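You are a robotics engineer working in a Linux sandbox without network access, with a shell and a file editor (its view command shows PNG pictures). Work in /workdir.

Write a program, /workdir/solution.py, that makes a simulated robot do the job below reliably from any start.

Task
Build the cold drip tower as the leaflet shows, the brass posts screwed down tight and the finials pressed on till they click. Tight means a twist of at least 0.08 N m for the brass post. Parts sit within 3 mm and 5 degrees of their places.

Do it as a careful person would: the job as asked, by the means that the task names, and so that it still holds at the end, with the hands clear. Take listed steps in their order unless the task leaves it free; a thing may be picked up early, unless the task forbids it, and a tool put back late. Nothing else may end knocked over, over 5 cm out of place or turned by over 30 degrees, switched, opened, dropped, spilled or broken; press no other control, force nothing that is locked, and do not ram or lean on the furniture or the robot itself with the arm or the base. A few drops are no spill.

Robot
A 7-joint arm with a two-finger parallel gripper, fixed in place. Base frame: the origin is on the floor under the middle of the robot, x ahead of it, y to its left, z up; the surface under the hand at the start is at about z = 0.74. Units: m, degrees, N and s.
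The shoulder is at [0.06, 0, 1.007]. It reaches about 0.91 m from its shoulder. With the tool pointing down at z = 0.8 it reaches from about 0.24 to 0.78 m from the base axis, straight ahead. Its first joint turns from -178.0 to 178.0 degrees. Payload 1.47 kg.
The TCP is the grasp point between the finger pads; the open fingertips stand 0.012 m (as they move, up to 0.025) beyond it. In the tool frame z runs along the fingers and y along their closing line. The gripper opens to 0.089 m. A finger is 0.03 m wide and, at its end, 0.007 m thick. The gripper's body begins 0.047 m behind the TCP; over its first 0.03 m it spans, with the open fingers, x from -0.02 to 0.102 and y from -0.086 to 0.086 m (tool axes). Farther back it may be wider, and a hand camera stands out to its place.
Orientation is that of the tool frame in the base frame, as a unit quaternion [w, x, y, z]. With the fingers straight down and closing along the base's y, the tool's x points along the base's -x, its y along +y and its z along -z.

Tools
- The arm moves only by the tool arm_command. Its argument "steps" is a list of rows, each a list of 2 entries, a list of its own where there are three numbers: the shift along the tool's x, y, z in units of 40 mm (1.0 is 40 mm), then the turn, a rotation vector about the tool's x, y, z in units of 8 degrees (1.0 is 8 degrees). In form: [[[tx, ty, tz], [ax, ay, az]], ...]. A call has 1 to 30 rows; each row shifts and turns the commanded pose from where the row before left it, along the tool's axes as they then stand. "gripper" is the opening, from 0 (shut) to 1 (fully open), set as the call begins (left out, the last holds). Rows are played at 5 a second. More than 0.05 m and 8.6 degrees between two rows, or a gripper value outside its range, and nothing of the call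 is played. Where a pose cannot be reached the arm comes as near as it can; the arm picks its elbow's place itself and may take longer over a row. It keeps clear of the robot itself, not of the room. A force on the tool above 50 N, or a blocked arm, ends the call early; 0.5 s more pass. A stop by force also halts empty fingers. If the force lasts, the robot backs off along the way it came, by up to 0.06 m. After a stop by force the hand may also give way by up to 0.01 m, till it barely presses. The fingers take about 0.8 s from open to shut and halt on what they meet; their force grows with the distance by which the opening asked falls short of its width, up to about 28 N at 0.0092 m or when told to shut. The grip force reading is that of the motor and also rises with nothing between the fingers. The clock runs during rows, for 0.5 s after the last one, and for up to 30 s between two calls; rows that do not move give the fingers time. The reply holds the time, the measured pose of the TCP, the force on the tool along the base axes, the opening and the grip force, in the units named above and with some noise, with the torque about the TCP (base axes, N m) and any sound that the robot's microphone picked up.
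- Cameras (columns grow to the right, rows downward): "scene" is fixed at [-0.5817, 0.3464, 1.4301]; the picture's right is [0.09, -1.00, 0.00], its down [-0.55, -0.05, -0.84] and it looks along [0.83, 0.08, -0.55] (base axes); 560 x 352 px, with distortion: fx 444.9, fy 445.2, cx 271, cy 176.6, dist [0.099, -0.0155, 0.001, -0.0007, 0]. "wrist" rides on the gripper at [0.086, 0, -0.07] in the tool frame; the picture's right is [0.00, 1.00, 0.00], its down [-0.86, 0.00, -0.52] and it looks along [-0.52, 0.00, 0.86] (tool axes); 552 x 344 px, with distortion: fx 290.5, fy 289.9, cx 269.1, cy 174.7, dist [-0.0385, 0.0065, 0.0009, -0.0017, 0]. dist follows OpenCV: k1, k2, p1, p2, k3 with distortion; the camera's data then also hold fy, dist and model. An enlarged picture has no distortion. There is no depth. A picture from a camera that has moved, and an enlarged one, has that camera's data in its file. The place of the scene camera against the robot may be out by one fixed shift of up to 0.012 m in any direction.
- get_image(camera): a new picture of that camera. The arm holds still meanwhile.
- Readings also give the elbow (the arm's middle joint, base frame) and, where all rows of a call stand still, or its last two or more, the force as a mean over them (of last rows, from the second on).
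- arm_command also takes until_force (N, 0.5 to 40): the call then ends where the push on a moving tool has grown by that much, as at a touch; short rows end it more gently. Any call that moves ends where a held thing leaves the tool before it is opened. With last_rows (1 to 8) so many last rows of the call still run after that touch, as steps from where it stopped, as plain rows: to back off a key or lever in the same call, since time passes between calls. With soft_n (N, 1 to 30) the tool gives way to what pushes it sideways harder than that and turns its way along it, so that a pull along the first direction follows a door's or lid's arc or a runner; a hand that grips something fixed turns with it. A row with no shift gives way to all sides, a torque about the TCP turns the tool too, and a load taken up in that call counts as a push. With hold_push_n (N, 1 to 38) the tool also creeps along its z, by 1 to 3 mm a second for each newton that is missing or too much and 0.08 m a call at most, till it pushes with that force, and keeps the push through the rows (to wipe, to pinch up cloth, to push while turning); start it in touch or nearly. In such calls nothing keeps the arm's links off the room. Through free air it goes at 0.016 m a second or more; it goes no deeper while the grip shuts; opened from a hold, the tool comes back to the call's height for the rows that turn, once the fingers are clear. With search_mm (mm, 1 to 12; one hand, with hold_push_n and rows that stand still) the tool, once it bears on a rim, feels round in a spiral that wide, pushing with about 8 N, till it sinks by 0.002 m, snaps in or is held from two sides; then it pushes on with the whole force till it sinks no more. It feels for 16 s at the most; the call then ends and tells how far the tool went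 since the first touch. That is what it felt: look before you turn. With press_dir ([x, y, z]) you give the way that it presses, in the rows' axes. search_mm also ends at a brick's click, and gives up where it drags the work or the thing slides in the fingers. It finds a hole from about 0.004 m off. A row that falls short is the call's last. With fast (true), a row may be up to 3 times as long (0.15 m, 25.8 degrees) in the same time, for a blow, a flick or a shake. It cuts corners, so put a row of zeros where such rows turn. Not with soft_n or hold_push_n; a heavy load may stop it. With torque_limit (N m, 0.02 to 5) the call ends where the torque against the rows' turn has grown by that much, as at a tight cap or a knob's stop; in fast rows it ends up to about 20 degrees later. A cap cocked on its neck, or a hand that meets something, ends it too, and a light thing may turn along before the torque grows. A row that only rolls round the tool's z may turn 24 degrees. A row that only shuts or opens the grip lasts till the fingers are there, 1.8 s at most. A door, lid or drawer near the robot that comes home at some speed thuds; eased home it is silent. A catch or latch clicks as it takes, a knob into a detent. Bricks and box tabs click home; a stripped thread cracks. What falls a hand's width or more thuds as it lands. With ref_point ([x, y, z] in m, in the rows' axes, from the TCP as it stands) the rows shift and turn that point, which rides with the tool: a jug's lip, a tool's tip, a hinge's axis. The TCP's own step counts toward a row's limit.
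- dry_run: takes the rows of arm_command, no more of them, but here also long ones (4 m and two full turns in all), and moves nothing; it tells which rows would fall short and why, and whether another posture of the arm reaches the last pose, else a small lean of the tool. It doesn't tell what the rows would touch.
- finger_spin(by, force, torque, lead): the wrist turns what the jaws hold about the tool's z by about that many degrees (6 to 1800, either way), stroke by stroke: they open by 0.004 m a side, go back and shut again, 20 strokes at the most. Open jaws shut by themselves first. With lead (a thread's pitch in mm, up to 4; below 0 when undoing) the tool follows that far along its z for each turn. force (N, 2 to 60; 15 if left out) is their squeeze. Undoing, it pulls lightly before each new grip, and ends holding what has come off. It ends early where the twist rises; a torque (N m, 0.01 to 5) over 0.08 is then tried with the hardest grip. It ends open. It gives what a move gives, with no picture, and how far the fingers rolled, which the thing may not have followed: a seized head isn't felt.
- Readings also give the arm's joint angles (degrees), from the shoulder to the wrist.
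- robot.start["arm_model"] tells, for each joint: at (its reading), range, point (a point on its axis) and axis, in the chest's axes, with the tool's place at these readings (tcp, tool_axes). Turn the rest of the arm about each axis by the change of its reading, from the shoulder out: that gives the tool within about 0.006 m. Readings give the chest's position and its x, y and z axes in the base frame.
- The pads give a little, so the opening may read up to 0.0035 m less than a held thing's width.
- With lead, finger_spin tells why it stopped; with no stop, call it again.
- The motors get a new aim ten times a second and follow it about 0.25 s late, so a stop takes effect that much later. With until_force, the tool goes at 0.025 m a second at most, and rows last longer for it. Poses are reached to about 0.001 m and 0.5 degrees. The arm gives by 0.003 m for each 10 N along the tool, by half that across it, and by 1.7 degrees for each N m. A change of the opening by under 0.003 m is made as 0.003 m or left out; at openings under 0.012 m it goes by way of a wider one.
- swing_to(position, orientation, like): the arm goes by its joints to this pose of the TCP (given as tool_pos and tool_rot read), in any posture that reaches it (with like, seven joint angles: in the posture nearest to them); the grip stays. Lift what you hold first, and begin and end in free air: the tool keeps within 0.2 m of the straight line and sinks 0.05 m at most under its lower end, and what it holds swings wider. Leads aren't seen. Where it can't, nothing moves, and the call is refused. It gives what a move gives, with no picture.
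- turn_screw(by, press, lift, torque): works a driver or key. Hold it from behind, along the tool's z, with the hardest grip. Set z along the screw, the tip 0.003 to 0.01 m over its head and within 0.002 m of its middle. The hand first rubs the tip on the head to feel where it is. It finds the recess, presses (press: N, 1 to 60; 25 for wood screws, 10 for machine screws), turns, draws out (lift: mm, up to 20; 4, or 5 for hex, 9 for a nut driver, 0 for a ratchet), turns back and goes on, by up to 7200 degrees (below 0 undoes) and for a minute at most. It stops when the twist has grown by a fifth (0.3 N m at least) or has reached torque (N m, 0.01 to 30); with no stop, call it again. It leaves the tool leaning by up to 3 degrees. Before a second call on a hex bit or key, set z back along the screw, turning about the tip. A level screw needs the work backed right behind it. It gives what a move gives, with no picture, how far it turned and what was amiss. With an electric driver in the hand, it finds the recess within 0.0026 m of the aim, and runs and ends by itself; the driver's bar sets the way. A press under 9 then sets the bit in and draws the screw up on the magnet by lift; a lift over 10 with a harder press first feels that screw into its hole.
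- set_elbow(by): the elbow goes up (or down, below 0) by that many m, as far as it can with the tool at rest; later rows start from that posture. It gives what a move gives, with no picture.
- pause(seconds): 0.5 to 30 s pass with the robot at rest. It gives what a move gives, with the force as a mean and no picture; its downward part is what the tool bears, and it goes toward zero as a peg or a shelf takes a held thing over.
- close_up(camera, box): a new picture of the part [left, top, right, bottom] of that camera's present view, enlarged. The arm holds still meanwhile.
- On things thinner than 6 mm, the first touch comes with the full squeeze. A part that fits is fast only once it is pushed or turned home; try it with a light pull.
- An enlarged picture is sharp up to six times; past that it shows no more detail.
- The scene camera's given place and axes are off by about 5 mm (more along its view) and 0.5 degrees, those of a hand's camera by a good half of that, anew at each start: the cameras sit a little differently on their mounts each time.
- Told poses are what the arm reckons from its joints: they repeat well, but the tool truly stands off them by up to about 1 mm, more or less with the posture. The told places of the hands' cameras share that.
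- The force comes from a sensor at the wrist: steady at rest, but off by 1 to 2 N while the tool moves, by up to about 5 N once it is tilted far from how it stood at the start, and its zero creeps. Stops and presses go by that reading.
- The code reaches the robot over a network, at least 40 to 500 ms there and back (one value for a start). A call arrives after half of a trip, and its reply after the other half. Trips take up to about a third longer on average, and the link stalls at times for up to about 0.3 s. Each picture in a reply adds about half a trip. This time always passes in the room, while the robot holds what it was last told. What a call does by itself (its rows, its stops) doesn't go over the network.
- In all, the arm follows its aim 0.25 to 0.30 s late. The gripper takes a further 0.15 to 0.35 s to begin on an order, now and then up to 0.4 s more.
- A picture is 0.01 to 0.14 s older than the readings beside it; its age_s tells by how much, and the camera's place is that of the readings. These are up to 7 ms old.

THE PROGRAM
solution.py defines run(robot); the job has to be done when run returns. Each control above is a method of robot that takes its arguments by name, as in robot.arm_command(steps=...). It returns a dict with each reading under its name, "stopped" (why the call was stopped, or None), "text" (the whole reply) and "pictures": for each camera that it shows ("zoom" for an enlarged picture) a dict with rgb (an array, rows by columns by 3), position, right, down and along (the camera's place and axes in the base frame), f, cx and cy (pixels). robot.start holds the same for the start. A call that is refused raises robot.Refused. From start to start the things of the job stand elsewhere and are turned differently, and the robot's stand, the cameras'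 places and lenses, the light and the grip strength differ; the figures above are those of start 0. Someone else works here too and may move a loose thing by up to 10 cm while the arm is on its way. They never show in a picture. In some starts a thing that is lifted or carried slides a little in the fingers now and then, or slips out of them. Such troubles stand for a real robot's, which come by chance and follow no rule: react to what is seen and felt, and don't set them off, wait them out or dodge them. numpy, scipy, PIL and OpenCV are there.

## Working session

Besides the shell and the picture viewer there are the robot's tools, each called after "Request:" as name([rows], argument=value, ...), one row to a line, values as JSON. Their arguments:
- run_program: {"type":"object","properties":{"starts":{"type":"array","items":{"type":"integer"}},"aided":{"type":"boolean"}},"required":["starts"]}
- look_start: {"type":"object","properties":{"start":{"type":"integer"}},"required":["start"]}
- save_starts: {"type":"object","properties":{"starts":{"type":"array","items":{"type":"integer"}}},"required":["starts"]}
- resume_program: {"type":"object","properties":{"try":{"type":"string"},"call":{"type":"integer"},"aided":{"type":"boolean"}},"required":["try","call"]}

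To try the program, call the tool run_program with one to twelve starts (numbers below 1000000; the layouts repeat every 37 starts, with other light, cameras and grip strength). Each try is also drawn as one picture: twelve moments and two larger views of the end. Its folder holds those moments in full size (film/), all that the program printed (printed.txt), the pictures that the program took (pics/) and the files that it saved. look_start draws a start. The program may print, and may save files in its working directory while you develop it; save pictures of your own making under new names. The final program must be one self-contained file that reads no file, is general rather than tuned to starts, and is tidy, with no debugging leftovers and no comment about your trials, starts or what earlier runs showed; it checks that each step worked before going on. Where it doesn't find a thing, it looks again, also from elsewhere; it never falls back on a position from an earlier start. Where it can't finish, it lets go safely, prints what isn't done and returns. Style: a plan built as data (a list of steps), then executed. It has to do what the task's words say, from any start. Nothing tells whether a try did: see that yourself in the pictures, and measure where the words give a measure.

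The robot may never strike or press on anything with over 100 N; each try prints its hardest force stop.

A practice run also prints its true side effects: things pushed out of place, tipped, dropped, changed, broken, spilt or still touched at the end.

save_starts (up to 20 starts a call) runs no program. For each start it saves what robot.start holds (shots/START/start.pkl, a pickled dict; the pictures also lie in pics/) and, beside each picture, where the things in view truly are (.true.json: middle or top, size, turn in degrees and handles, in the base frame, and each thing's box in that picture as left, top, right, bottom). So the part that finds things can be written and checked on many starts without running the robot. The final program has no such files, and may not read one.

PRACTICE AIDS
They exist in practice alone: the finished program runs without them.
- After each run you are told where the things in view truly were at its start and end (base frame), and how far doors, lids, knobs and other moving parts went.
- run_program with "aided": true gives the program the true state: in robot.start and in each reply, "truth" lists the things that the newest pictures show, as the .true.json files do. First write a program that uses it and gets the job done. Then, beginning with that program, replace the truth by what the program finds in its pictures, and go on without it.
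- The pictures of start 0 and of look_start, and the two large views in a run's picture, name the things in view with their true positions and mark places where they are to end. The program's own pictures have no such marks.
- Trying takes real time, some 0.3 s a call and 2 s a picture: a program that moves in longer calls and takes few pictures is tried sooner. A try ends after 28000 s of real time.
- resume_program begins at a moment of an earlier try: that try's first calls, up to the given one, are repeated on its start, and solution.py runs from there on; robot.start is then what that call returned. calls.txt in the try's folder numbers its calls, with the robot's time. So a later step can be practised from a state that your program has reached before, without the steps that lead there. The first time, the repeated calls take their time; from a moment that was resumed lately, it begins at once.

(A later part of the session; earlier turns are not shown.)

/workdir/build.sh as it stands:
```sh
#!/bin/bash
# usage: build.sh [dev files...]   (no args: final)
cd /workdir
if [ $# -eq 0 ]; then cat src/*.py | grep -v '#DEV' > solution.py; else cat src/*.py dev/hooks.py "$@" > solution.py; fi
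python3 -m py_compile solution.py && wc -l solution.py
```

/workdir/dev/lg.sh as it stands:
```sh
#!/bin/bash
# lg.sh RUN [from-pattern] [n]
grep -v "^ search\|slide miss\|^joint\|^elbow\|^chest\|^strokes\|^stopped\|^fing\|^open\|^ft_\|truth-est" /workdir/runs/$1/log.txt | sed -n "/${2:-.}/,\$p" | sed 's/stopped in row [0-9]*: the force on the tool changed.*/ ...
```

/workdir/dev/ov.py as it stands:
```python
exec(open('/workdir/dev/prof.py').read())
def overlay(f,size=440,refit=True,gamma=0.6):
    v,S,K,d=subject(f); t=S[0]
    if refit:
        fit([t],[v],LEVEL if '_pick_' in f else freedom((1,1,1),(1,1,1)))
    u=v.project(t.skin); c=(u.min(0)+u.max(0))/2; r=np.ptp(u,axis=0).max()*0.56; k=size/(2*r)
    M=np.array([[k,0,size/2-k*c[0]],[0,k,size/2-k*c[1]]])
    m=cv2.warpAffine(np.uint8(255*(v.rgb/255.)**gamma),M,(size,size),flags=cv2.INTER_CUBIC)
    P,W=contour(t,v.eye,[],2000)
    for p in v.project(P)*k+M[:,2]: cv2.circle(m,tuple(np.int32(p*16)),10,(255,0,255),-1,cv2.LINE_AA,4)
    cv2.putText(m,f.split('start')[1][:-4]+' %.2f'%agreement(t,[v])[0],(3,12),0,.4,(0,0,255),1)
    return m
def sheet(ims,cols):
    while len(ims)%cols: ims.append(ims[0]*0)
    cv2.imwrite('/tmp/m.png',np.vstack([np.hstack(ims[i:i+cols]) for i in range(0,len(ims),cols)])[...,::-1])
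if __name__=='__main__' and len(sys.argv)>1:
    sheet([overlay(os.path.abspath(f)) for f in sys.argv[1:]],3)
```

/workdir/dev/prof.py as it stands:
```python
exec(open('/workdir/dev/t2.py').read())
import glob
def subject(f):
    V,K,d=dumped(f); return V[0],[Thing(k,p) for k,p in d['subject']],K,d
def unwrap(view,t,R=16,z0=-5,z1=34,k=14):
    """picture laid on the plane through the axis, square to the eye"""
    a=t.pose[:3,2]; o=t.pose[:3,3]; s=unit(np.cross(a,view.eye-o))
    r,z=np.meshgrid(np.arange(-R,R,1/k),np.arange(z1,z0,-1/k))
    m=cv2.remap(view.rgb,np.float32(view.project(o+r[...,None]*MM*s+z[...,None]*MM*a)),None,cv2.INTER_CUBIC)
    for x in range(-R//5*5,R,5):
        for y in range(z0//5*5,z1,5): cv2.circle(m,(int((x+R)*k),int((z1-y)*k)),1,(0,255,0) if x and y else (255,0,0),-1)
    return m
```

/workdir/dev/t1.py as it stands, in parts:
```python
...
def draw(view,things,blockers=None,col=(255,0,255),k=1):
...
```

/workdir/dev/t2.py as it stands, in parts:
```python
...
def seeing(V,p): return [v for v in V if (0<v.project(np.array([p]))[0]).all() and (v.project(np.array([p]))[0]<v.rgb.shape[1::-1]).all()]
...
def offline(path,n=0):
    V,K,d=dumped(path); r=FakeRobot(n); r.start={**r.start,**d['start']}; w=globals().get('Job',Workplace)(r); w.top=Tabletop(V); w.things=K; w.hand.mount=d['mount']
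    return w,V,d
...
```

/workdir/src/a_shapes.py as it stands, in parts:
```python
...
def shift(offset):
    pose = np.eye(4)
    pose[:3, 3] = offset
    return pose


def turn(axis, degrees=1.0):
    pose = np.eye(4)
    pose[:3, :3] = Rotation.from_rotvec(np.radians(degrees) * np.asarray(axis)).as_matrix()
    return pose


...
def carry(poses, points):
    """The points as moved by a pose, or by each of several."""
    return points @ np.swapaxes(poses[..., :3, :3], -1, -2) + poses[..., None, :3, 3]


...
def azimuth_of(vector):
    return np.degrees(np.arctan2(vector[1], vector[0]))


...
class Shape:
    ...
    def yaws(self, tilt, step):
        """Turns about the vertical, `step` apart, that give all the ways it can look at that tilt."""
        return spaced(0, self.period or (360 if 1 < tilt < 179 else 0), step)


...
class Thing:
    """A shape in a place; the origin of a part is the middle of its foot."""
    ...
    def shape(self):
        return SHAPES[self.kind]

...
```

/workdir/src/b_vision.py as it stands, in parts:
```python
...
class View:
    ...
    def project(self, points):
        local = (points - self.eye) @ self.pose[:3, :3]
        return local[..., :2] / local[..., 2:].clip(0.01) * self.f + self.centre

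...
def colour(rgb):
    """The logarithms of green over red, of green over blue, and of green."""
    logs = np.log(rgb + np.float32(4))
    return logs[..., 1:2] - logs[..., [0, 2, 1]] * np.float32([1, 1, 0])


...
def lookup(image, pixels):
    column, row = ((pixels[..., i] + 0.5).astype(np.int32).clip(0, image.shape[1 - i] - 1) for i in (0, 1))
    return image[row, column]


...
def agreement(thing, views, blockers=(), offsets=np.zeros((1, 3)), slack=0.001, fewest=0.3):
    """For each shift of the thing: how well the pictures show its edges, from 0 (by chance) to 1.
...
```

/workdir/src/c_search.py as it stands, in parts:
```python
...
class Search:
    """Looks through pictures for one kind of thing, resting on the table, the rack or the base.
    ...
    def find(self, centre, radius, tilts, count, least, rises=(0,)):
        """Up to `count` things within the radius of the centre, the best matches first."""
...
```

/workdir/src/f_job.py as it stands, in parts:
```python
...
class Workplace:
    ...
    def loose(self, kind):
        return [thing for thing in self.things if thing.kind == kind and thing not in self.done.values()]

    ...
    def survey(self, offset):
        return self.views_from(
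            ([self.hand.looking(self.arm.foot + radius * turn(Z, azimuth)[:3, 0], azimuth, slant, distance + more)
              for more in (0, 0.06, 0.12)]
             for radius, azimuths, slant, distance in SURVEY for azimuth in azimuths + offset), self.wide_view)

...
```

Request:
run_program(starts=[20,21,22,23,24,25], aided=false)

```text
start 20: the program ran to its end; ended at 1639 s after 794 calls; force stops 0; side effects: none; picture: runs/027_start20/film.png
truly, at the start (base frame, m): black post middle [0.22, 0.643, 0.816], turned -37.0 degrees; black post middle [0.276, 0.601, 0.816], turned -37.0 degrees; black post middle [0.332, 0.559, 0.816], turned -37.0 degrees; walnut yoke middle [0.6, 0.19, 0.746], turned -34.0 degrees; maple yoke middle [0.857, 0.192, 0.746], turned 10.0 degrees; amber flask middle [0.71, 0.025, 0.776], turned 131.0 degrees; brew cylinder middle [0.544, 0.046, 0.774], turned 105.0 degrees; steel sieve middle [0.582, -0.114, 0.761], turned -46.0 degrees; china spreader middle [0.706, -0.142, 0.748], turned -134.0 degrees; drip valve middle [0.312, 0.377, 0.764], turned -69.0 degrees; water cylinder middle [0.475, 0.118, 0.774], turned -149.0 degrees; walnut lid middle [0.276, 0.215, 0.754], turned 156.0 degrees; brass post middle [0.181, 0.591, 0.807], turned -37.0 degrees; brass finial middle [0.048, 0.389, 0.75], turned 179.0 degrees; brass post middle [0.237, 0.549, 0.807], turned -37.0 degrees; brass finial middle [0.377, 0.53, 0.75], turned -94.0 degrees
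truly, at the end (base frame, m): black post middle [0.365, 0.313, 0.928], turned -66.0 degrees; black post middle [0.469, 0.341, 0.928], turned -70.0 degrees; black post middle [0.441, 0.237, 0.928], turned -69.0 degrees; walnut yoke middle [0.436, 0.308, 0.858], turned -45.0 degrees; maple yoke middle [0.409, 0.301, 0.975], turned 75.0 degrees; amber flask middle [0.426, 0.298, 0.8], turned 67.0 degrees; brew cylinder middle [0.424, 0.296, 0.884], turned 140.0 degrees; steel sieve middle [0.425, 0.297, 0.906], turned -7.0 degrees; china spreader middle [0.424, 0.296, 0.928], turned -74.0 degrees; drip valve middle [0.425, 0.297, 0.976], turned -99.0 degrees; water cylinder middle [0.425, 0.297, 1.024], turned -130.0 degrees; walnut lid middle [0.426, 0.296, 1.066], turned 32.0 degrees; brass post middle [0.468, 0.341, 0.82], turned -78.0 degrees; brass finial middle [0.365, 0.313, 0.996], turned -90.0 degrees; brass post middle [0.365, 0.313, 0.82], turned -55.0 degrees; brass finial middle [0.441, 0.237, 0.996], turned 29.0 degrees
Trying to put the flask: the flask slipped out of the fingers.
Trying to put the flask: the flask slipped out of the fingers.
Trying to put the flask: the arm was stopped (stopped in row 29: the arm was blocked (arm near the robot's body); the commanded pose is now the measured one).
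Trying to put the flask: the arm was stopped (stopped in row 3: the arm was blocked (arm near the robot's body); the commanded pose is now the measured one).
Trying to put the spreader: the spreader slipped out of the fingers.
Trying to put the valve: the valve slipped out of the fingers.
The tower is built.

start 21: the program ran to its end; ended at 1605 s after 721 calls; force stops 0; side effects: none; picture: runs/027_start21/film.png
truly, at the start (base frame, m): black post middle [0.579, 0.364, 0.816], turned -91.0 degrees; black post middle [0.578, 0.294, 0.816], turned -91.0 degrees; black post middle [0.577, 0.224, 0.816], turned -91.0 degrees; walnut yoke middle [0.539, -0.195, 0.746], turned -70.0 degrees; maple yoke middle [0.52, -0.393, 0.746], turned 105.0 degrees; amber flask middle [0.336, -0.376, 0.776], turned -141.0 degrees; brew cylinder middle [0.391, -0.157, 0.774], turned 53.0 degrees; steel sieve middle [0.315, -0.271, 0.761], turned -7.0 degrees; china spreader middle [0.395, -0.252, 0.748], turned -132.0 degrees; drip valve middle [0.599, 0.034, 0.764], turned 76.0 degrees; water cylinder middle [0.359, 0.475, 0.774], turned -159.0 degrees; walnut lid middle [0.301, 0.37, 0.754], turned 5.0 degrees; brass post middle [0.514, 0.365, 0.807], turned -91.0 degrees; brass finial middle [0.589, 0.467, 0.75], turned 50.0 degrees; brass post middle [0.513, 0.295, 0.807], turned -91.0 degrees; brass finial middle [0.393, 0.294, 0.75], turned -74.0 degrees
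truly, at the end (base frame, m): black post middle [0.429, -0.044, 0.928], turned -139.0 degrees; black post middle [0.522, 0.011, 0.928], turned -120.0 degrees; black post middle [0.429, 0.064, 0.928], turned -102.0 degrees; walnut yoke middle [0.476, 0.01, 0.858], turned -90.0 degrees; maple yoke middle [0.452, -0.004, 0.975], turned 150.0 degrees; amber flask middle [0.459, 0.01, 0.8], turned -90.0 degrees; brew cylinder middle [0.461, 0.011, 0.884], turned 80.0 degrees; steel sieve middle [0.462, 0.011, 0.906], turned -7.0 degrees; china spreader middle [0.461, 0.011, 0.928], turned -95.0 degrees; drip valve middle [0.46, 0.01, 0.976], turned 34.0 degrees; water cylinder middle [0.461, 0.01, 1.024], turned 139.0 degrees; walnut lid middle [0.46, 0.01, 1.066], turned -57.0 degrees; brass post middle [0.522, 0.01, 0.82], turned -122.0 degrees; brass finial middle [0.522, 0.011, 0.996], turned -21.0 degrees; brass post middle [0.429, 0.064, 0.82], turned -111.0 degrees; brass finial middle [0.429, 0.064, 0.996], turned 75.0 degrees
Trying to put the walnut yoke: the walnut yoke slipped out of the fingers.
Trying to put the walnut yoke: the fingers didn't close on the walnut yoke as meant.
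Trying to put the sieve: the sieve slipped out of the fingers.
Trying to put the finial at corner 1: the finial slipped out of the fingers.
The tower is built.

start 22: the program ran to its end; ended at 1541 s after 740 calls; force stops 0; side effects: none; picture: runs/027_start22/film.png
truly, at the start (base frame, m): black post middle [0.561, 0.279, 0.816], turned -96.0 degrees; black post middle [0.553, 0.21, 0.816], turned -96.0 degrees; black post middle [0.545, 0.14, 0.816], turned -96.0 degrees; walnut yoke middle [0.562, -0.289, 0.746], turned 111.0 degrees; maple yoke middle [0.592, -0.486, 0.746], turned 129.0 degrees; amber flask middle [0.307, -0.17, 0.776], turned 16.0 degrees; brew cylinder middle [0.388, -0.584, 0.774], turned 35.0 degrees; steel sieve middle [0.414, -0.441, 0.761], turned 4.0 degrees; china spreader middle [0.339, -0.355, 0.748], turned -167.0 degrees; drip valve middle [0.412, 0.044, 0.764], turned -42.0 degrees; water cylinder middle [0.408, 0.405, 0.774], turned -118.0 degrees; walnut lid middle [0.307, 0.316, 0.754], turned 171.0 degrees; brass post middle [0.496, 0.286, 0.807], turned -96.0 degrees; brass finial middle [0.345, 0.239, 0.75], turned -25.0 degrees; brass post middle [0.489, 0.217, 0.807], turned -96.0 degrees; brass finial middle [0.626, 0.16, 0.75], turned -121.0 degrees
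truly, at the end (base frame, m): black post middle [0.429, -0.143, 0.928], turned -148.0 degrees; black post middle [0.429, -0.036, 0.928], turned -128.0 degrees; black post middle [0.522, -0.089, 0.928], turned -125.0 degrees; walnut yoke middle [0.452, -0.103, 0.858], turned 150.0 degrees; maple yoke middle [0.452, -0.103, 0.975], turned 150.0 degrees; amber flask middle [0.46, -0.089, 0.8], turned 39.0 degrees; brew cylinder middle [0.461, -0.089, 0.884], turned 84.0 degrees; steel sieve middle [0.461, -0.09, 0.906], turned 51.0 degrees; china spreader middle [0.46, -0.089, 0.928], turned -126.0 degrees; drip valve middle [0.46, -0.09, 0.976], turned -42.0 degrees; water cylinder middle [0.46, -0.09, 1.024], turned 178.0 degrees; walnut lid middle [0.46, -0.09, 1.066], turned 85.0 degrees; brass post middle [0.522, -0.09, 0.82], turned -128.0 degrees; brass finial middle [0.522, -0.089, 0.996], turned 14.0 degrees; brass post middle [0.429, -0.143, 0.82], turned -139.0 degrees; brass finial middle [0.429, -0.143, 0.996], turned -75.0 degrees
Trying to put the flask: the flask slipped out of the fingers.
Trying to put the sieve: the sieve slipped out of the fingers.
Trying to put the sieve: the fingers met something on their way.
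Trying to put the maple yoke: the maple yoke slipped out of the fingers.
Trying to put the maple yoke: the maple yoke slipped out of the fingers.
Trying to put the lid: the lid slipped out of the fingers.
The tower is built.

start 23: the program ran to its end; ended at 1593 s after 703 calls; force stops 0; side effects: none; picture: runs/027_start23/film.png
truly, at the start (base frame, m): black post middle [0.546, 0.399, 0.816], turned -79.0 degrees; black post middle [0.559, 0.33, 0.816], turned -79.0 degrees; black post middle [0.572, 0.261, 0.816], turned -79.0 degrees; walnut yoke middle [0.539, -0.155, 0.746], turned -88.0 degrees; maple yoke middle [0.525, -0.336, 0.746], turned -8.0 degrees; amber flask middle [0.267, 0.143, 0.776], turned -149.0 degrees; brew cylinder middle [0.392, -0.19, 0.774], turned -1.0 degrees; steel sieve middle [0.245, -0.197, 0.761], turned 36.0 degrees; china spreader middle [0.301, -0.118, 0.748], turned -90.0 degrees; drip valve middle [0.354, 0.498, 0.764], turned 132.0 degrees; water cylinder middle [0.325, 0.332, 0.774], turned -161.0 degrees; walnut lid middle [0.215, 0.332, 0.754], turned -147.0 degrees; brass post middle [0.483, 0.387, 0.807], turned -79.0 degrees; brass finial middle [0.522, 0.518, 0.75], turned -160.0 degrees; brass post middle [0.496, 0.318, 0.807], turned -79.0 degrees; brass finial middle [0.416, 0.501, 0.75], turned -38.0 degrees
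truly, at the end (base frame, m): black post middle [0.377, 0.004, 0.928], turned -121.0 degrees; black post middle [0.377, 0.111, 0.928], turned -89.0 degrees; black post middle [0.47, 0.058, 0.928], turned -99.0 degrees; walnut yoke middle [0.4, 0.072, 0.858], turned 30.0 degrees; maple yoke middle [0.4, 0.072, 0.975], turned 30.0 degrees; amber flask middle [0.41, 0.059, 0.8], turned 180.0 degrees; brew cylinder middle [0.408, 0.058, 0.884], turned 50.0 degrees; steel sieve middle [0.407, 0.058, 0.906], turned 96.0 degrees; china spreader middle [0.406, 0.059, 0.928], turned -48.0 degrees; drip valve middle [0.408, 0.058, 0.976], turned 11.0 degrees; water cylinder middle [0.408, 0.059, 1.024], turned 166.0 degrees; walnut lid middle [0.409, 0.059, 1.066], turned 155.0 degrees; brass post middle [0.377, 0.111, 0.82], turned -98.0 degrees; brass finial middle [0.377, 0.111, 0.996], turned 76.0 degrees; brass post middle [0.377, 0.004, 0.82], turned -103.0 degrees; brass finial middle [0.47, 0.058, 0.996], turned -65.0 degrees
Trying to put the brew cylinder: the brew cylinder isn't seen where it was.
Trying to put the finial at corner 3: there was no room to take the finial to its place.
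Trying to put the valve: the valve slipped out of the fingers.
The tower is built.

start 24: the program ran to its end; ended at 2355 s after 818 calls; force stops 0; side effects: none; picture: runs/027_start24/film.png
truly, at the start (base frame, m): black post middle [0.276, 0.601, 0.816], turned -45.0 degrees; black post middle [0.325, 0.552, 0.816], turned -45.0 degrees; black post middle [0.375, 0.502, 0.816], turned -45.0 degrees; walnut yoke middle [0.657, 0.217, 0.746], turned 135.0 degrees; maple yoke middle [0.772, -0.105, 0.746], turned -160.0 degrees; amber flask middle [0.511, 0.087, 0.776], turned 131.0 degrees; brew cylinder middle [0.707, 0.064, 0.774], turned -166.0 degrees; steel sieve middle [0.57, -0.011, 0.761], turned 64.0 degrees; china spreader middle [0.404, 0.088, 0.748], turned 134.0 degrees; drip valve middle [0.443, 0.455, 0.764], turned 16.0 degrees; water cylinder middle [0.346, 0.165, 0.774], turned 89.0 degrees; walnut lid middle [0.101, 0.418, 0.754], turned 23.0 degrees; brass post middle [0.23, 0.555, 0.807], turned -45.0 degrees; brass finial middle [0.109, 0.549, 0.75], turned -161.0 degrees; brass post middle [0.279, 0.506, 0.807], turned -45.0 degrees; brass finial middle [0.399, 0.59, 0.75], turned 116.0 degrees
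truly, at the end (base frame, m): black post middle [0.227, 0.77, 0.749], turned -98.0 degrees; black post middle [0.503, 0.305, 0.928], turned -58.0 degrees; black post middle [0.4, 0.278, 0.928], turned -58.0 degrees; walnut yoke middle [0.464, 0.246, 0.858], turned -165.0 degrees; maple yoke middle [0.772, -0.105, 0.746], turned -160.0 degrees; amber flask middle [0.46, 0.261, 0.8], turned 162.0 degrees; brew cylinder middle [0.46, 0.262, 0.884], turned -132.0 degrees; steel sieve middle [0.46, 0.262, 0.906], turned 104.0 degrees; china spreader middle [0.46, 0.261, 0.928], turned 168.0 degrees; drip valve middle [0.234, 0.531, 0.766], turned 104.0 degrees; water cylinder middle [0.529, -0.029, 0.774], turned 100.0 degrees; walnut lid middle [0.101, 0.418, 0.754], turned 23.0 degrees; brass post middle [0.4, 0.277, 0.82], turned -48.0 degrees; brass finial middle [0.109, 0.549, 0.75], turned -161.0 degrees; brass post middle [0.476, 0.202, 0.82], turned -156.0 degrees; brass finial middle [0.399, 0.59, 0.75], turned 116.0 degrees
Trying to put the brass post at corner 1: the brass post isn't seen in its place.
Trying to put the brass post at corner 1: the brass post slipped out of the fingers.
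Trying to put the brass post at corner 1: the brass post isn't seen in its place.
Trying to put the brass post at corner 1: the brass post isn't seen in its place.
Trying to put the brass post at corner 3: the brass post needs another hold.
Trying to put the brass post at corner 3: the brass post needs another hold.
Trying to put the black post at corner 1: the black post isn't seen in its place.
Trying to put the black post at corner 1: the black post isn't seen in its place.
Trying to put the black post at corner 3: the valve slipped out of the fingers.
Trying to put the black post at corner 3: there was no room to take the black post to its place.
Trying to put the black post at corner 3: there was no room to take the black post to its place.
Trying to put the black post at corner 3: there was no room to take the black post to its place.
Trying to put the black post at corner 3: there was no room to take the black post to its place.
Trying to put the black post at corner 3: there was no room to take the black post to its place.
Trying to put the black post at corner 3: there was no room to take the black post to its place.
Trying to put the black post at corner 3: there was no room to take the black post to its place.
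Trying to put the black post at corner 3: there was no room to take the black post to its place.
Trying to put the black post at corner 3: there was no room to take the black post to its place.
Not done: put the black post at corner 3; put the maple yoke; put the finial at corner 1; press the finial at corner 1; put the finial at corner 2; press the finial at corner 2; put the finial at corner 3; press the finial at corner 3; put the valve; put the water cylinder; put the lid.

start 25: the program ran to its end; ended at 1236 s after 615 calls; force stops 0; side effects: none; picture: runs/027_start25/film.png
truly, at the start (base frame, m): black post middle [0.205, 0.742, 0.816], turned -45.0 degrees; black post middle [0.255, 0.693, 0.816], turned -45.0 degrees; black post middle [0.304, 0.643, 0.816], turned -45.0 degrees; walnut yoke middle [0.642, 0.363, 0.746], turned 43.0 degrees; maple yoke middle [0.666, 0.043, 0.746], turned -76.0 degrees; amber flask middle [0.479, 0.239, 0.776], turned 101.0 degrees; brew cylinder middle [0.337, 0.228, 0.774], turned 147.0 degrees; steel sieve middle [0.573, 0.166, 0.761], turned 142.0 degrees; china spreader middle [0.439, 0.144, 0.748], turned -157.0 degrees; drip valve middle [0.12, 0.476, 0.764], turned 116.0 degrees; water cylinder middle [0.078, 0.796, 0.774], turned -75.0 degrees; walnut lid middle [0.064, 0.543, 0.754], turned -127.0 degrees; brass post middle [0.159, 0.696, 0.807], turned -45.0 degrees; brass finial middle [0.303, 0.575, 0.75], turned 126.0 degrees; brass post middle [0.209, 0.647, 0.807], turned -45.0 degrees; brass finial middle [0.272, 0.297, 0.75], turned -140.0 degrees
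truly, at the end (base frame, m): black post middle [0.405, 0.343, 0.928], turned 72.0 degrees; black post middle [0.329, 0.419, 0.928], turned 168.0 degrees; black post middle [0.433, 0.447, 0.928], turned -89.0 degrees; walnut yoke middle [0.373, 0.408, 0.858], turned 75.0 degrees; maple yoke middle [0.4, 0.414, 0.975], turned -45.0 degrees; amber flask middle [0.389, 0.403, 0.8], turned 114.0 degrees; brew cylinder middle [0.389, 0.403, 0.884], turned 175.0 degrees; steel sieve middle [0.389, 0.402, 0.906], turned -179.0 degrees; china spreader middle [0.389, 0.402, 0.928], turned -122.0 degrees; drip valve middle [0.12, 0.476, 0.764], turned 116.0 degrees; water cylinder middle [0.078, 0.796, 0.774], turned -75.0 degrees; walnut lid middle [0.064, 0.543, 0.754], turned -127.0 degrees; brass post middle [0.405, 0.343, 0.82], turned 167.0 degrees; brass finial middle [0.303, 0.575, 0.75], turned 125.0 degrees; brass post middle [0.329, 0.419, 0.82], turned -65.0 degrees; brass finial middle [0.433, 0.447, 0.997], turned -30.0 degrees
Trying to press the finial at corner 1: there is no room for the hand at the finial.
Trying to press the finial at corner 1: there is no room for the hand at the finial.
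Trying to press the finial at corner 1: there is no room for the hand at the finial.
Trying to press the finial at corner 1: there is no room for the hand at the finial.
Trying to press the finial at corner 1: there is no room for the hand at the finial.
Trying to press the finial at corner 1: there is no room for the hand at the finial.
Trying to press the finial at corner 1: there is no room for the hand at the finial.
Trying to press the finial at corner 1: there is no room for the hand at the finial.
Trying to press the finial at corner 1: there is no room for the hand at the finial.
Trying to press the finial at corner 1: there is no room for the hand at the finial.
Not done: press the finial at corner 1; put the finial at corner 2; press the finial at corner 2; put the finial at corner 3; press the finial at corner 3; put the valve; put the water cylinder; put the lid.
```

```bash
cd /workdir; ./build.sh dev/none.py
```

```text
1962 solution.py
```

Request:
run_program(starts=[24,23,20], aided=true)

```text
start 24: the program ran to its end; ended at 1943 s after 1020 calls; force stops 0; side effects: none; picture: runs/028_start24/film.png
truly, at the start (base frame, m): black post middle [0.276, 0.601, 0.816], turned -45.0 degrees; black post middle [0.325, 0.552, 0.816], turned -45.0 degrees; black post middle [0.375, 0.502, 0.816], turned -45.0 degrees; walnut yoke middle [0.657, 0.217, 0.746], turned 135.0 degrees; maple yoke middle [0.772, -0.105, 0.746], turned -160.0 degrees; amber flask middle [0.511, 0.087, 0.776], turned 131.0 degrees; brew cylinder middle [0.707, 0.064, 0.774], turned -166.0 degrees; steel sieve middle [0.57, -0.011, 0.761], turned 64.0 degrees; china spreader middle [0.404, 0.088, 0.748], turned 134.0 degrees; drip valve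 middle [0.443, 0.455, 0.764], turned 16.0 degrees; water cylinder middle [0.346, 0.165, 0.774], turned 89.0 degrees; walnut lid middle [0.101, 0.418, 0.754], turned 23.0 degrees; brass post middle [0.23, 0.555, 0.807], turned -45.0 degrees; brass finial middle [0.109, 0.549, 0.75], turned -161.0 degrees; brass post middle [0.279, 0.506, 0.807], turned -45.0 degrees; brass finial middle [0.399, 0.59, 0.75], turned 116.0 degrees
truly, at the end (base frame, m): black post middle [0.276, 0.601, 0.816], turned -45.0 degrees; walnut yoke middle [0.66, 0.214, 0.746], turned 132.0 degrees; maple yoke middle [0.772, -0.105, 0.746], turned -160.0 degrees; brew cylinder middle [0.707, 0.064, 0.774], turned -166.0 degrees; china spreader middle [0.404, 0.088, 0.748], turned 134.0 degrees; water cylinder middle [0.346, 0.165, 0.774], turned 89.0 degrees; walnut lid middle [0.101, 0.418, 0.754], turned 23.0 degrees; brass post middle [0.213, 0.441, 0.762], turned 156.0 degrees; brass finial middle [0.109, 0.549, 0.75], turned -161.0 degrees; brass post middle [0.62, 0.305, 0.749], turned 136.0 degrees; brass finial middle [0.399, 0.59, 0.75], turned 116.0 degrees; brass post middle [0.504, 0.305, 0.82], turned 136.0 degrees; brass finial middle [0.158, 0.583, 0.75], turned -59.0 degrees; peg board middle [0.279, 0.506, 0.75], turned -45.0 degrees; valve holder middle [0.244, 0.286, 0.759], turned -45.0 degrees; tower base middle [0.46, 0.262, 0.758], turned -45.0 degrees
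Trying to put the brass post at corner 1: the brass post isn't seen in its place.
Trying to put the brass post at corner 1: the brass post isn't seen in its place.
Trying to put the brass post at corner 1: the brass post isn't seen in its place.
Trying to put the brass post at corner 2: there was no room to take the brass post to its place.
Trying to put the brass post at corner 2: the brass post isn't seen where it was.
Trying to put the brass post at corner 2: the fingers met something on their way.
Trying to put the brass post at corner 2: the brass post isn't seen where it was.
Trying to put the brass post at corner 2: the brass post isn't seen where it was.
Trying to put the brass post at corner 2: the brass post isn't seen where it was.
Trying to put the brass post at corner 2: the brass post isn't seen where it was.
Trying to put the brass post at corner 2: the fingers met something on their way.
Trying to put the brass post at corner 2: the fingers met something on their way.
Trying to put the brass post at corner 2: the fingers met something on their way.
Not done: put the brass post at corner 2; screw the brass post at corner 2; put the brass post at corner 3; screw the brass post at corner 3; put the flask; put the walnut yoke; put the brew cylinder; put the sieve; put the spreader; put the black post at corner 1; put the black post at corner 2; put the black post at corner 3; put the maple yoke; put the finial at corner 1; press the finial at corner 1; put the finial at corner 2; press the finial at corner 2; put the finial at corner 3; press the finial at corner 3; put the valve; put the water cylinder; put the lid.

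start 23: the program ran to its end; ended at 1564 s after 683 calls; force stops 0; side effects: none; picture: runs/028_start23/film.png
truly, at the start (base frame, m): black post middle [0.546, 0.399, 0.816], turned -79.0 degrees; black post middle [0.559, 0.33, 0.816], turned -79.0 degrees; black post middle [0.572, 0.261, 0.816], turned -79.0 degrees; walnut yoke middle [0.539, -0.155, 0.746], turned -88.0 degrees; maple yoke middle [0.525, -0.336, 0.746], turned -8.0 degrees; amber flask middle [0.267, 0.143, 0.776], turned -149.0 degrees; brew cylinder middle [0.392, -0.19, 0.774], turned -1.0 degrees; steel sieve middle [0.245, -0.197, 0.761], turned 36.0 degrees; china spreader middle [0.301, -0.118, 0.748], turned -90.0 degrees; drip valve middle [0.354, 0.498, 0.764], turned 132.0 degrees; water cylinder middle [0.325, 0.332, 0.774], turned -161.0 degrees; walnut lid middle [0.215, 0.332, 0.754], turned -147.0 degrees; brass post middle [0.483, 0.387, 0.807], turned -79.0 degrees; brass finial middle [0.522, 0.518, 0.75], turned -160.0 degrees; brass post middle [0.496, 0.318, 0.807], turned -79.0 degrees; brass finial middle [0.416, 0.501, 0.75], turned -38.0 degrees
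truly, at the end (base frame, m): black post middle [0.472, 0.061, 0.928], turned -111.0 degrees; black post middle [0.379, 0.113, 0.928], turned -91.0 degrees; black post middle [0.379, 0.007, 0.928], turned -104.0 degrees; walnut yoke middle [0.403, 0.074, 0.858], turned 30.0 degrees; maple yoke middle [0.403, 0.074, 0.975], turned 30.0 degrees; amber flask middle [0.411, 0.06, 0.8], turned 179.0 degrees; brew cylinder middle [0.41, 0.061, 0.884], turned 39.0 degrees; steel sieve middle [0.41, 0.061, 0.906], turned 92.0 degrees; china spreader middle [0.409, 0.06, 0.928], turned -59.0 degrees; drip valve middle [0.41, 0.061, 0.976], turned 93.0 degrees; water cylinder middle [0.41, 0.061, 1.024], turned 153.0 degrees; walnut lid middle [0.41, 0.061, 1.066], turned 156.0 degrees; brass post middle [0.472, 0.06, 0.82], turned -104.0 degrees; brass finial middle [0.379, 0.113, 0.996], turned -89.0 degrees; brass post middle [0.379, 0.007, 0.82], turned -102.0 degrees; brass finial middle [0.472, 0.061, 0.996], turned -95.0 degrees
Trying to put the finial at corner 2: the finial slipped out of the fingers.
Trying to put the finial at corner 3: there was no room to take the finial to its place.
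The tower is built.

start 20: the program ran to its end; ended at 1364 s after 621 calls; force stops 0; side effects: none; picture: runs/028_start20/film.png
truly, at the start (base frame, m): black post middle [0.22, 0.643, 0.816], turned -37.0 degrees; black post middle [0.276, 0.601, 0.816], turned -37.0 degrees; black post middle [0.332, 0.559, 0.816], turned -37.0 degrees; walnut yoke middle [0.6, 0.19, 0.746], turned -34.0 degrees; maple yoke middle [0.857, 0.192, 0.746], turned 10.0 degrees; amber flask middle [0.71, 0.025, 0.776], turned 131.0 degrees; brew cylinder middle [0.544, 0.046, 0.774], turned 105.0 degrees; steel sieve middle [0.582, -0.114, 0.761], turned -46.0 degrees; china spreader middle [0.706, -0.142, 0.748], turned -134.0 degrees; drip valve middle [0.312, 0.377, 0.764], turned -69.0 degrees; water cylinder middle [0.475, 0.118, 0.774], turned -149.0 degrees; walnut lid middle [0.276, 0.215, 0.754], turned 156.0 degrees; brass post middle [0.181, 0.591, 0.807], turned -37.0 degrees; brass finial middle [0.048, 0.389, 0.75], turned 179.0 degrees; brass post middle [0.237, 0.549, 0.807], turned -37.0 degrees; brass finial middle [0.377, 0.53, 0.75], turned -94.0 degrees
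truly, at the end (base frame, m): black post middle [0.441, 0.237, 0.928], turned -81.0 degrees; black post middle [0.469, 0.341, 0.928], turned -71.0 degrees; black post middle [0.364, 0.313, 0.928], turned -57.0 degrees; walnut yoke middle [0.435, 0.308, 0.858], turned -45.0 degrees; maple yoke middle [0.41, 0.301, 0.975], turned 75.0 degrees; amber flask middle [0.424, 0.296, 0.8], turned 170.0 degrees; brew cylinder middle [0.424, 0.297, 0.884], turned 136.0 degrees; steel sieve middle [0.424, 0.297, 0.906], turned -4.0 degrees; china spreader middle [0.424, 0.296, 0.928], turned -90.0 degrees; drip valve middle [0.425, 0.297, 0.976], turned -68.0 degrees; water cylinder middle [0.424, 0.297, 1.024], turned -130.0 degrees; walnut lid middle [0.424, 0.297, 1.066], turned 103.0 degrees; brass post middle [0.365, 0.313, 0.82], turned -66.0 degrees; brass finial middle [0.441, 0.237, 0.996], turned -60.0 degrees; brass post middle [0.468, 0.341, 0.82], turned -61.0 degrees; brass finial middle [0.364, 0.313, 0.996], turned 163.0 degrees
Trying to put the finial at corner 2: the finial slipped out of the fingers.
Trying to put the lid: the fingers didn't close on the lid as meant.
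The tower is built.
```

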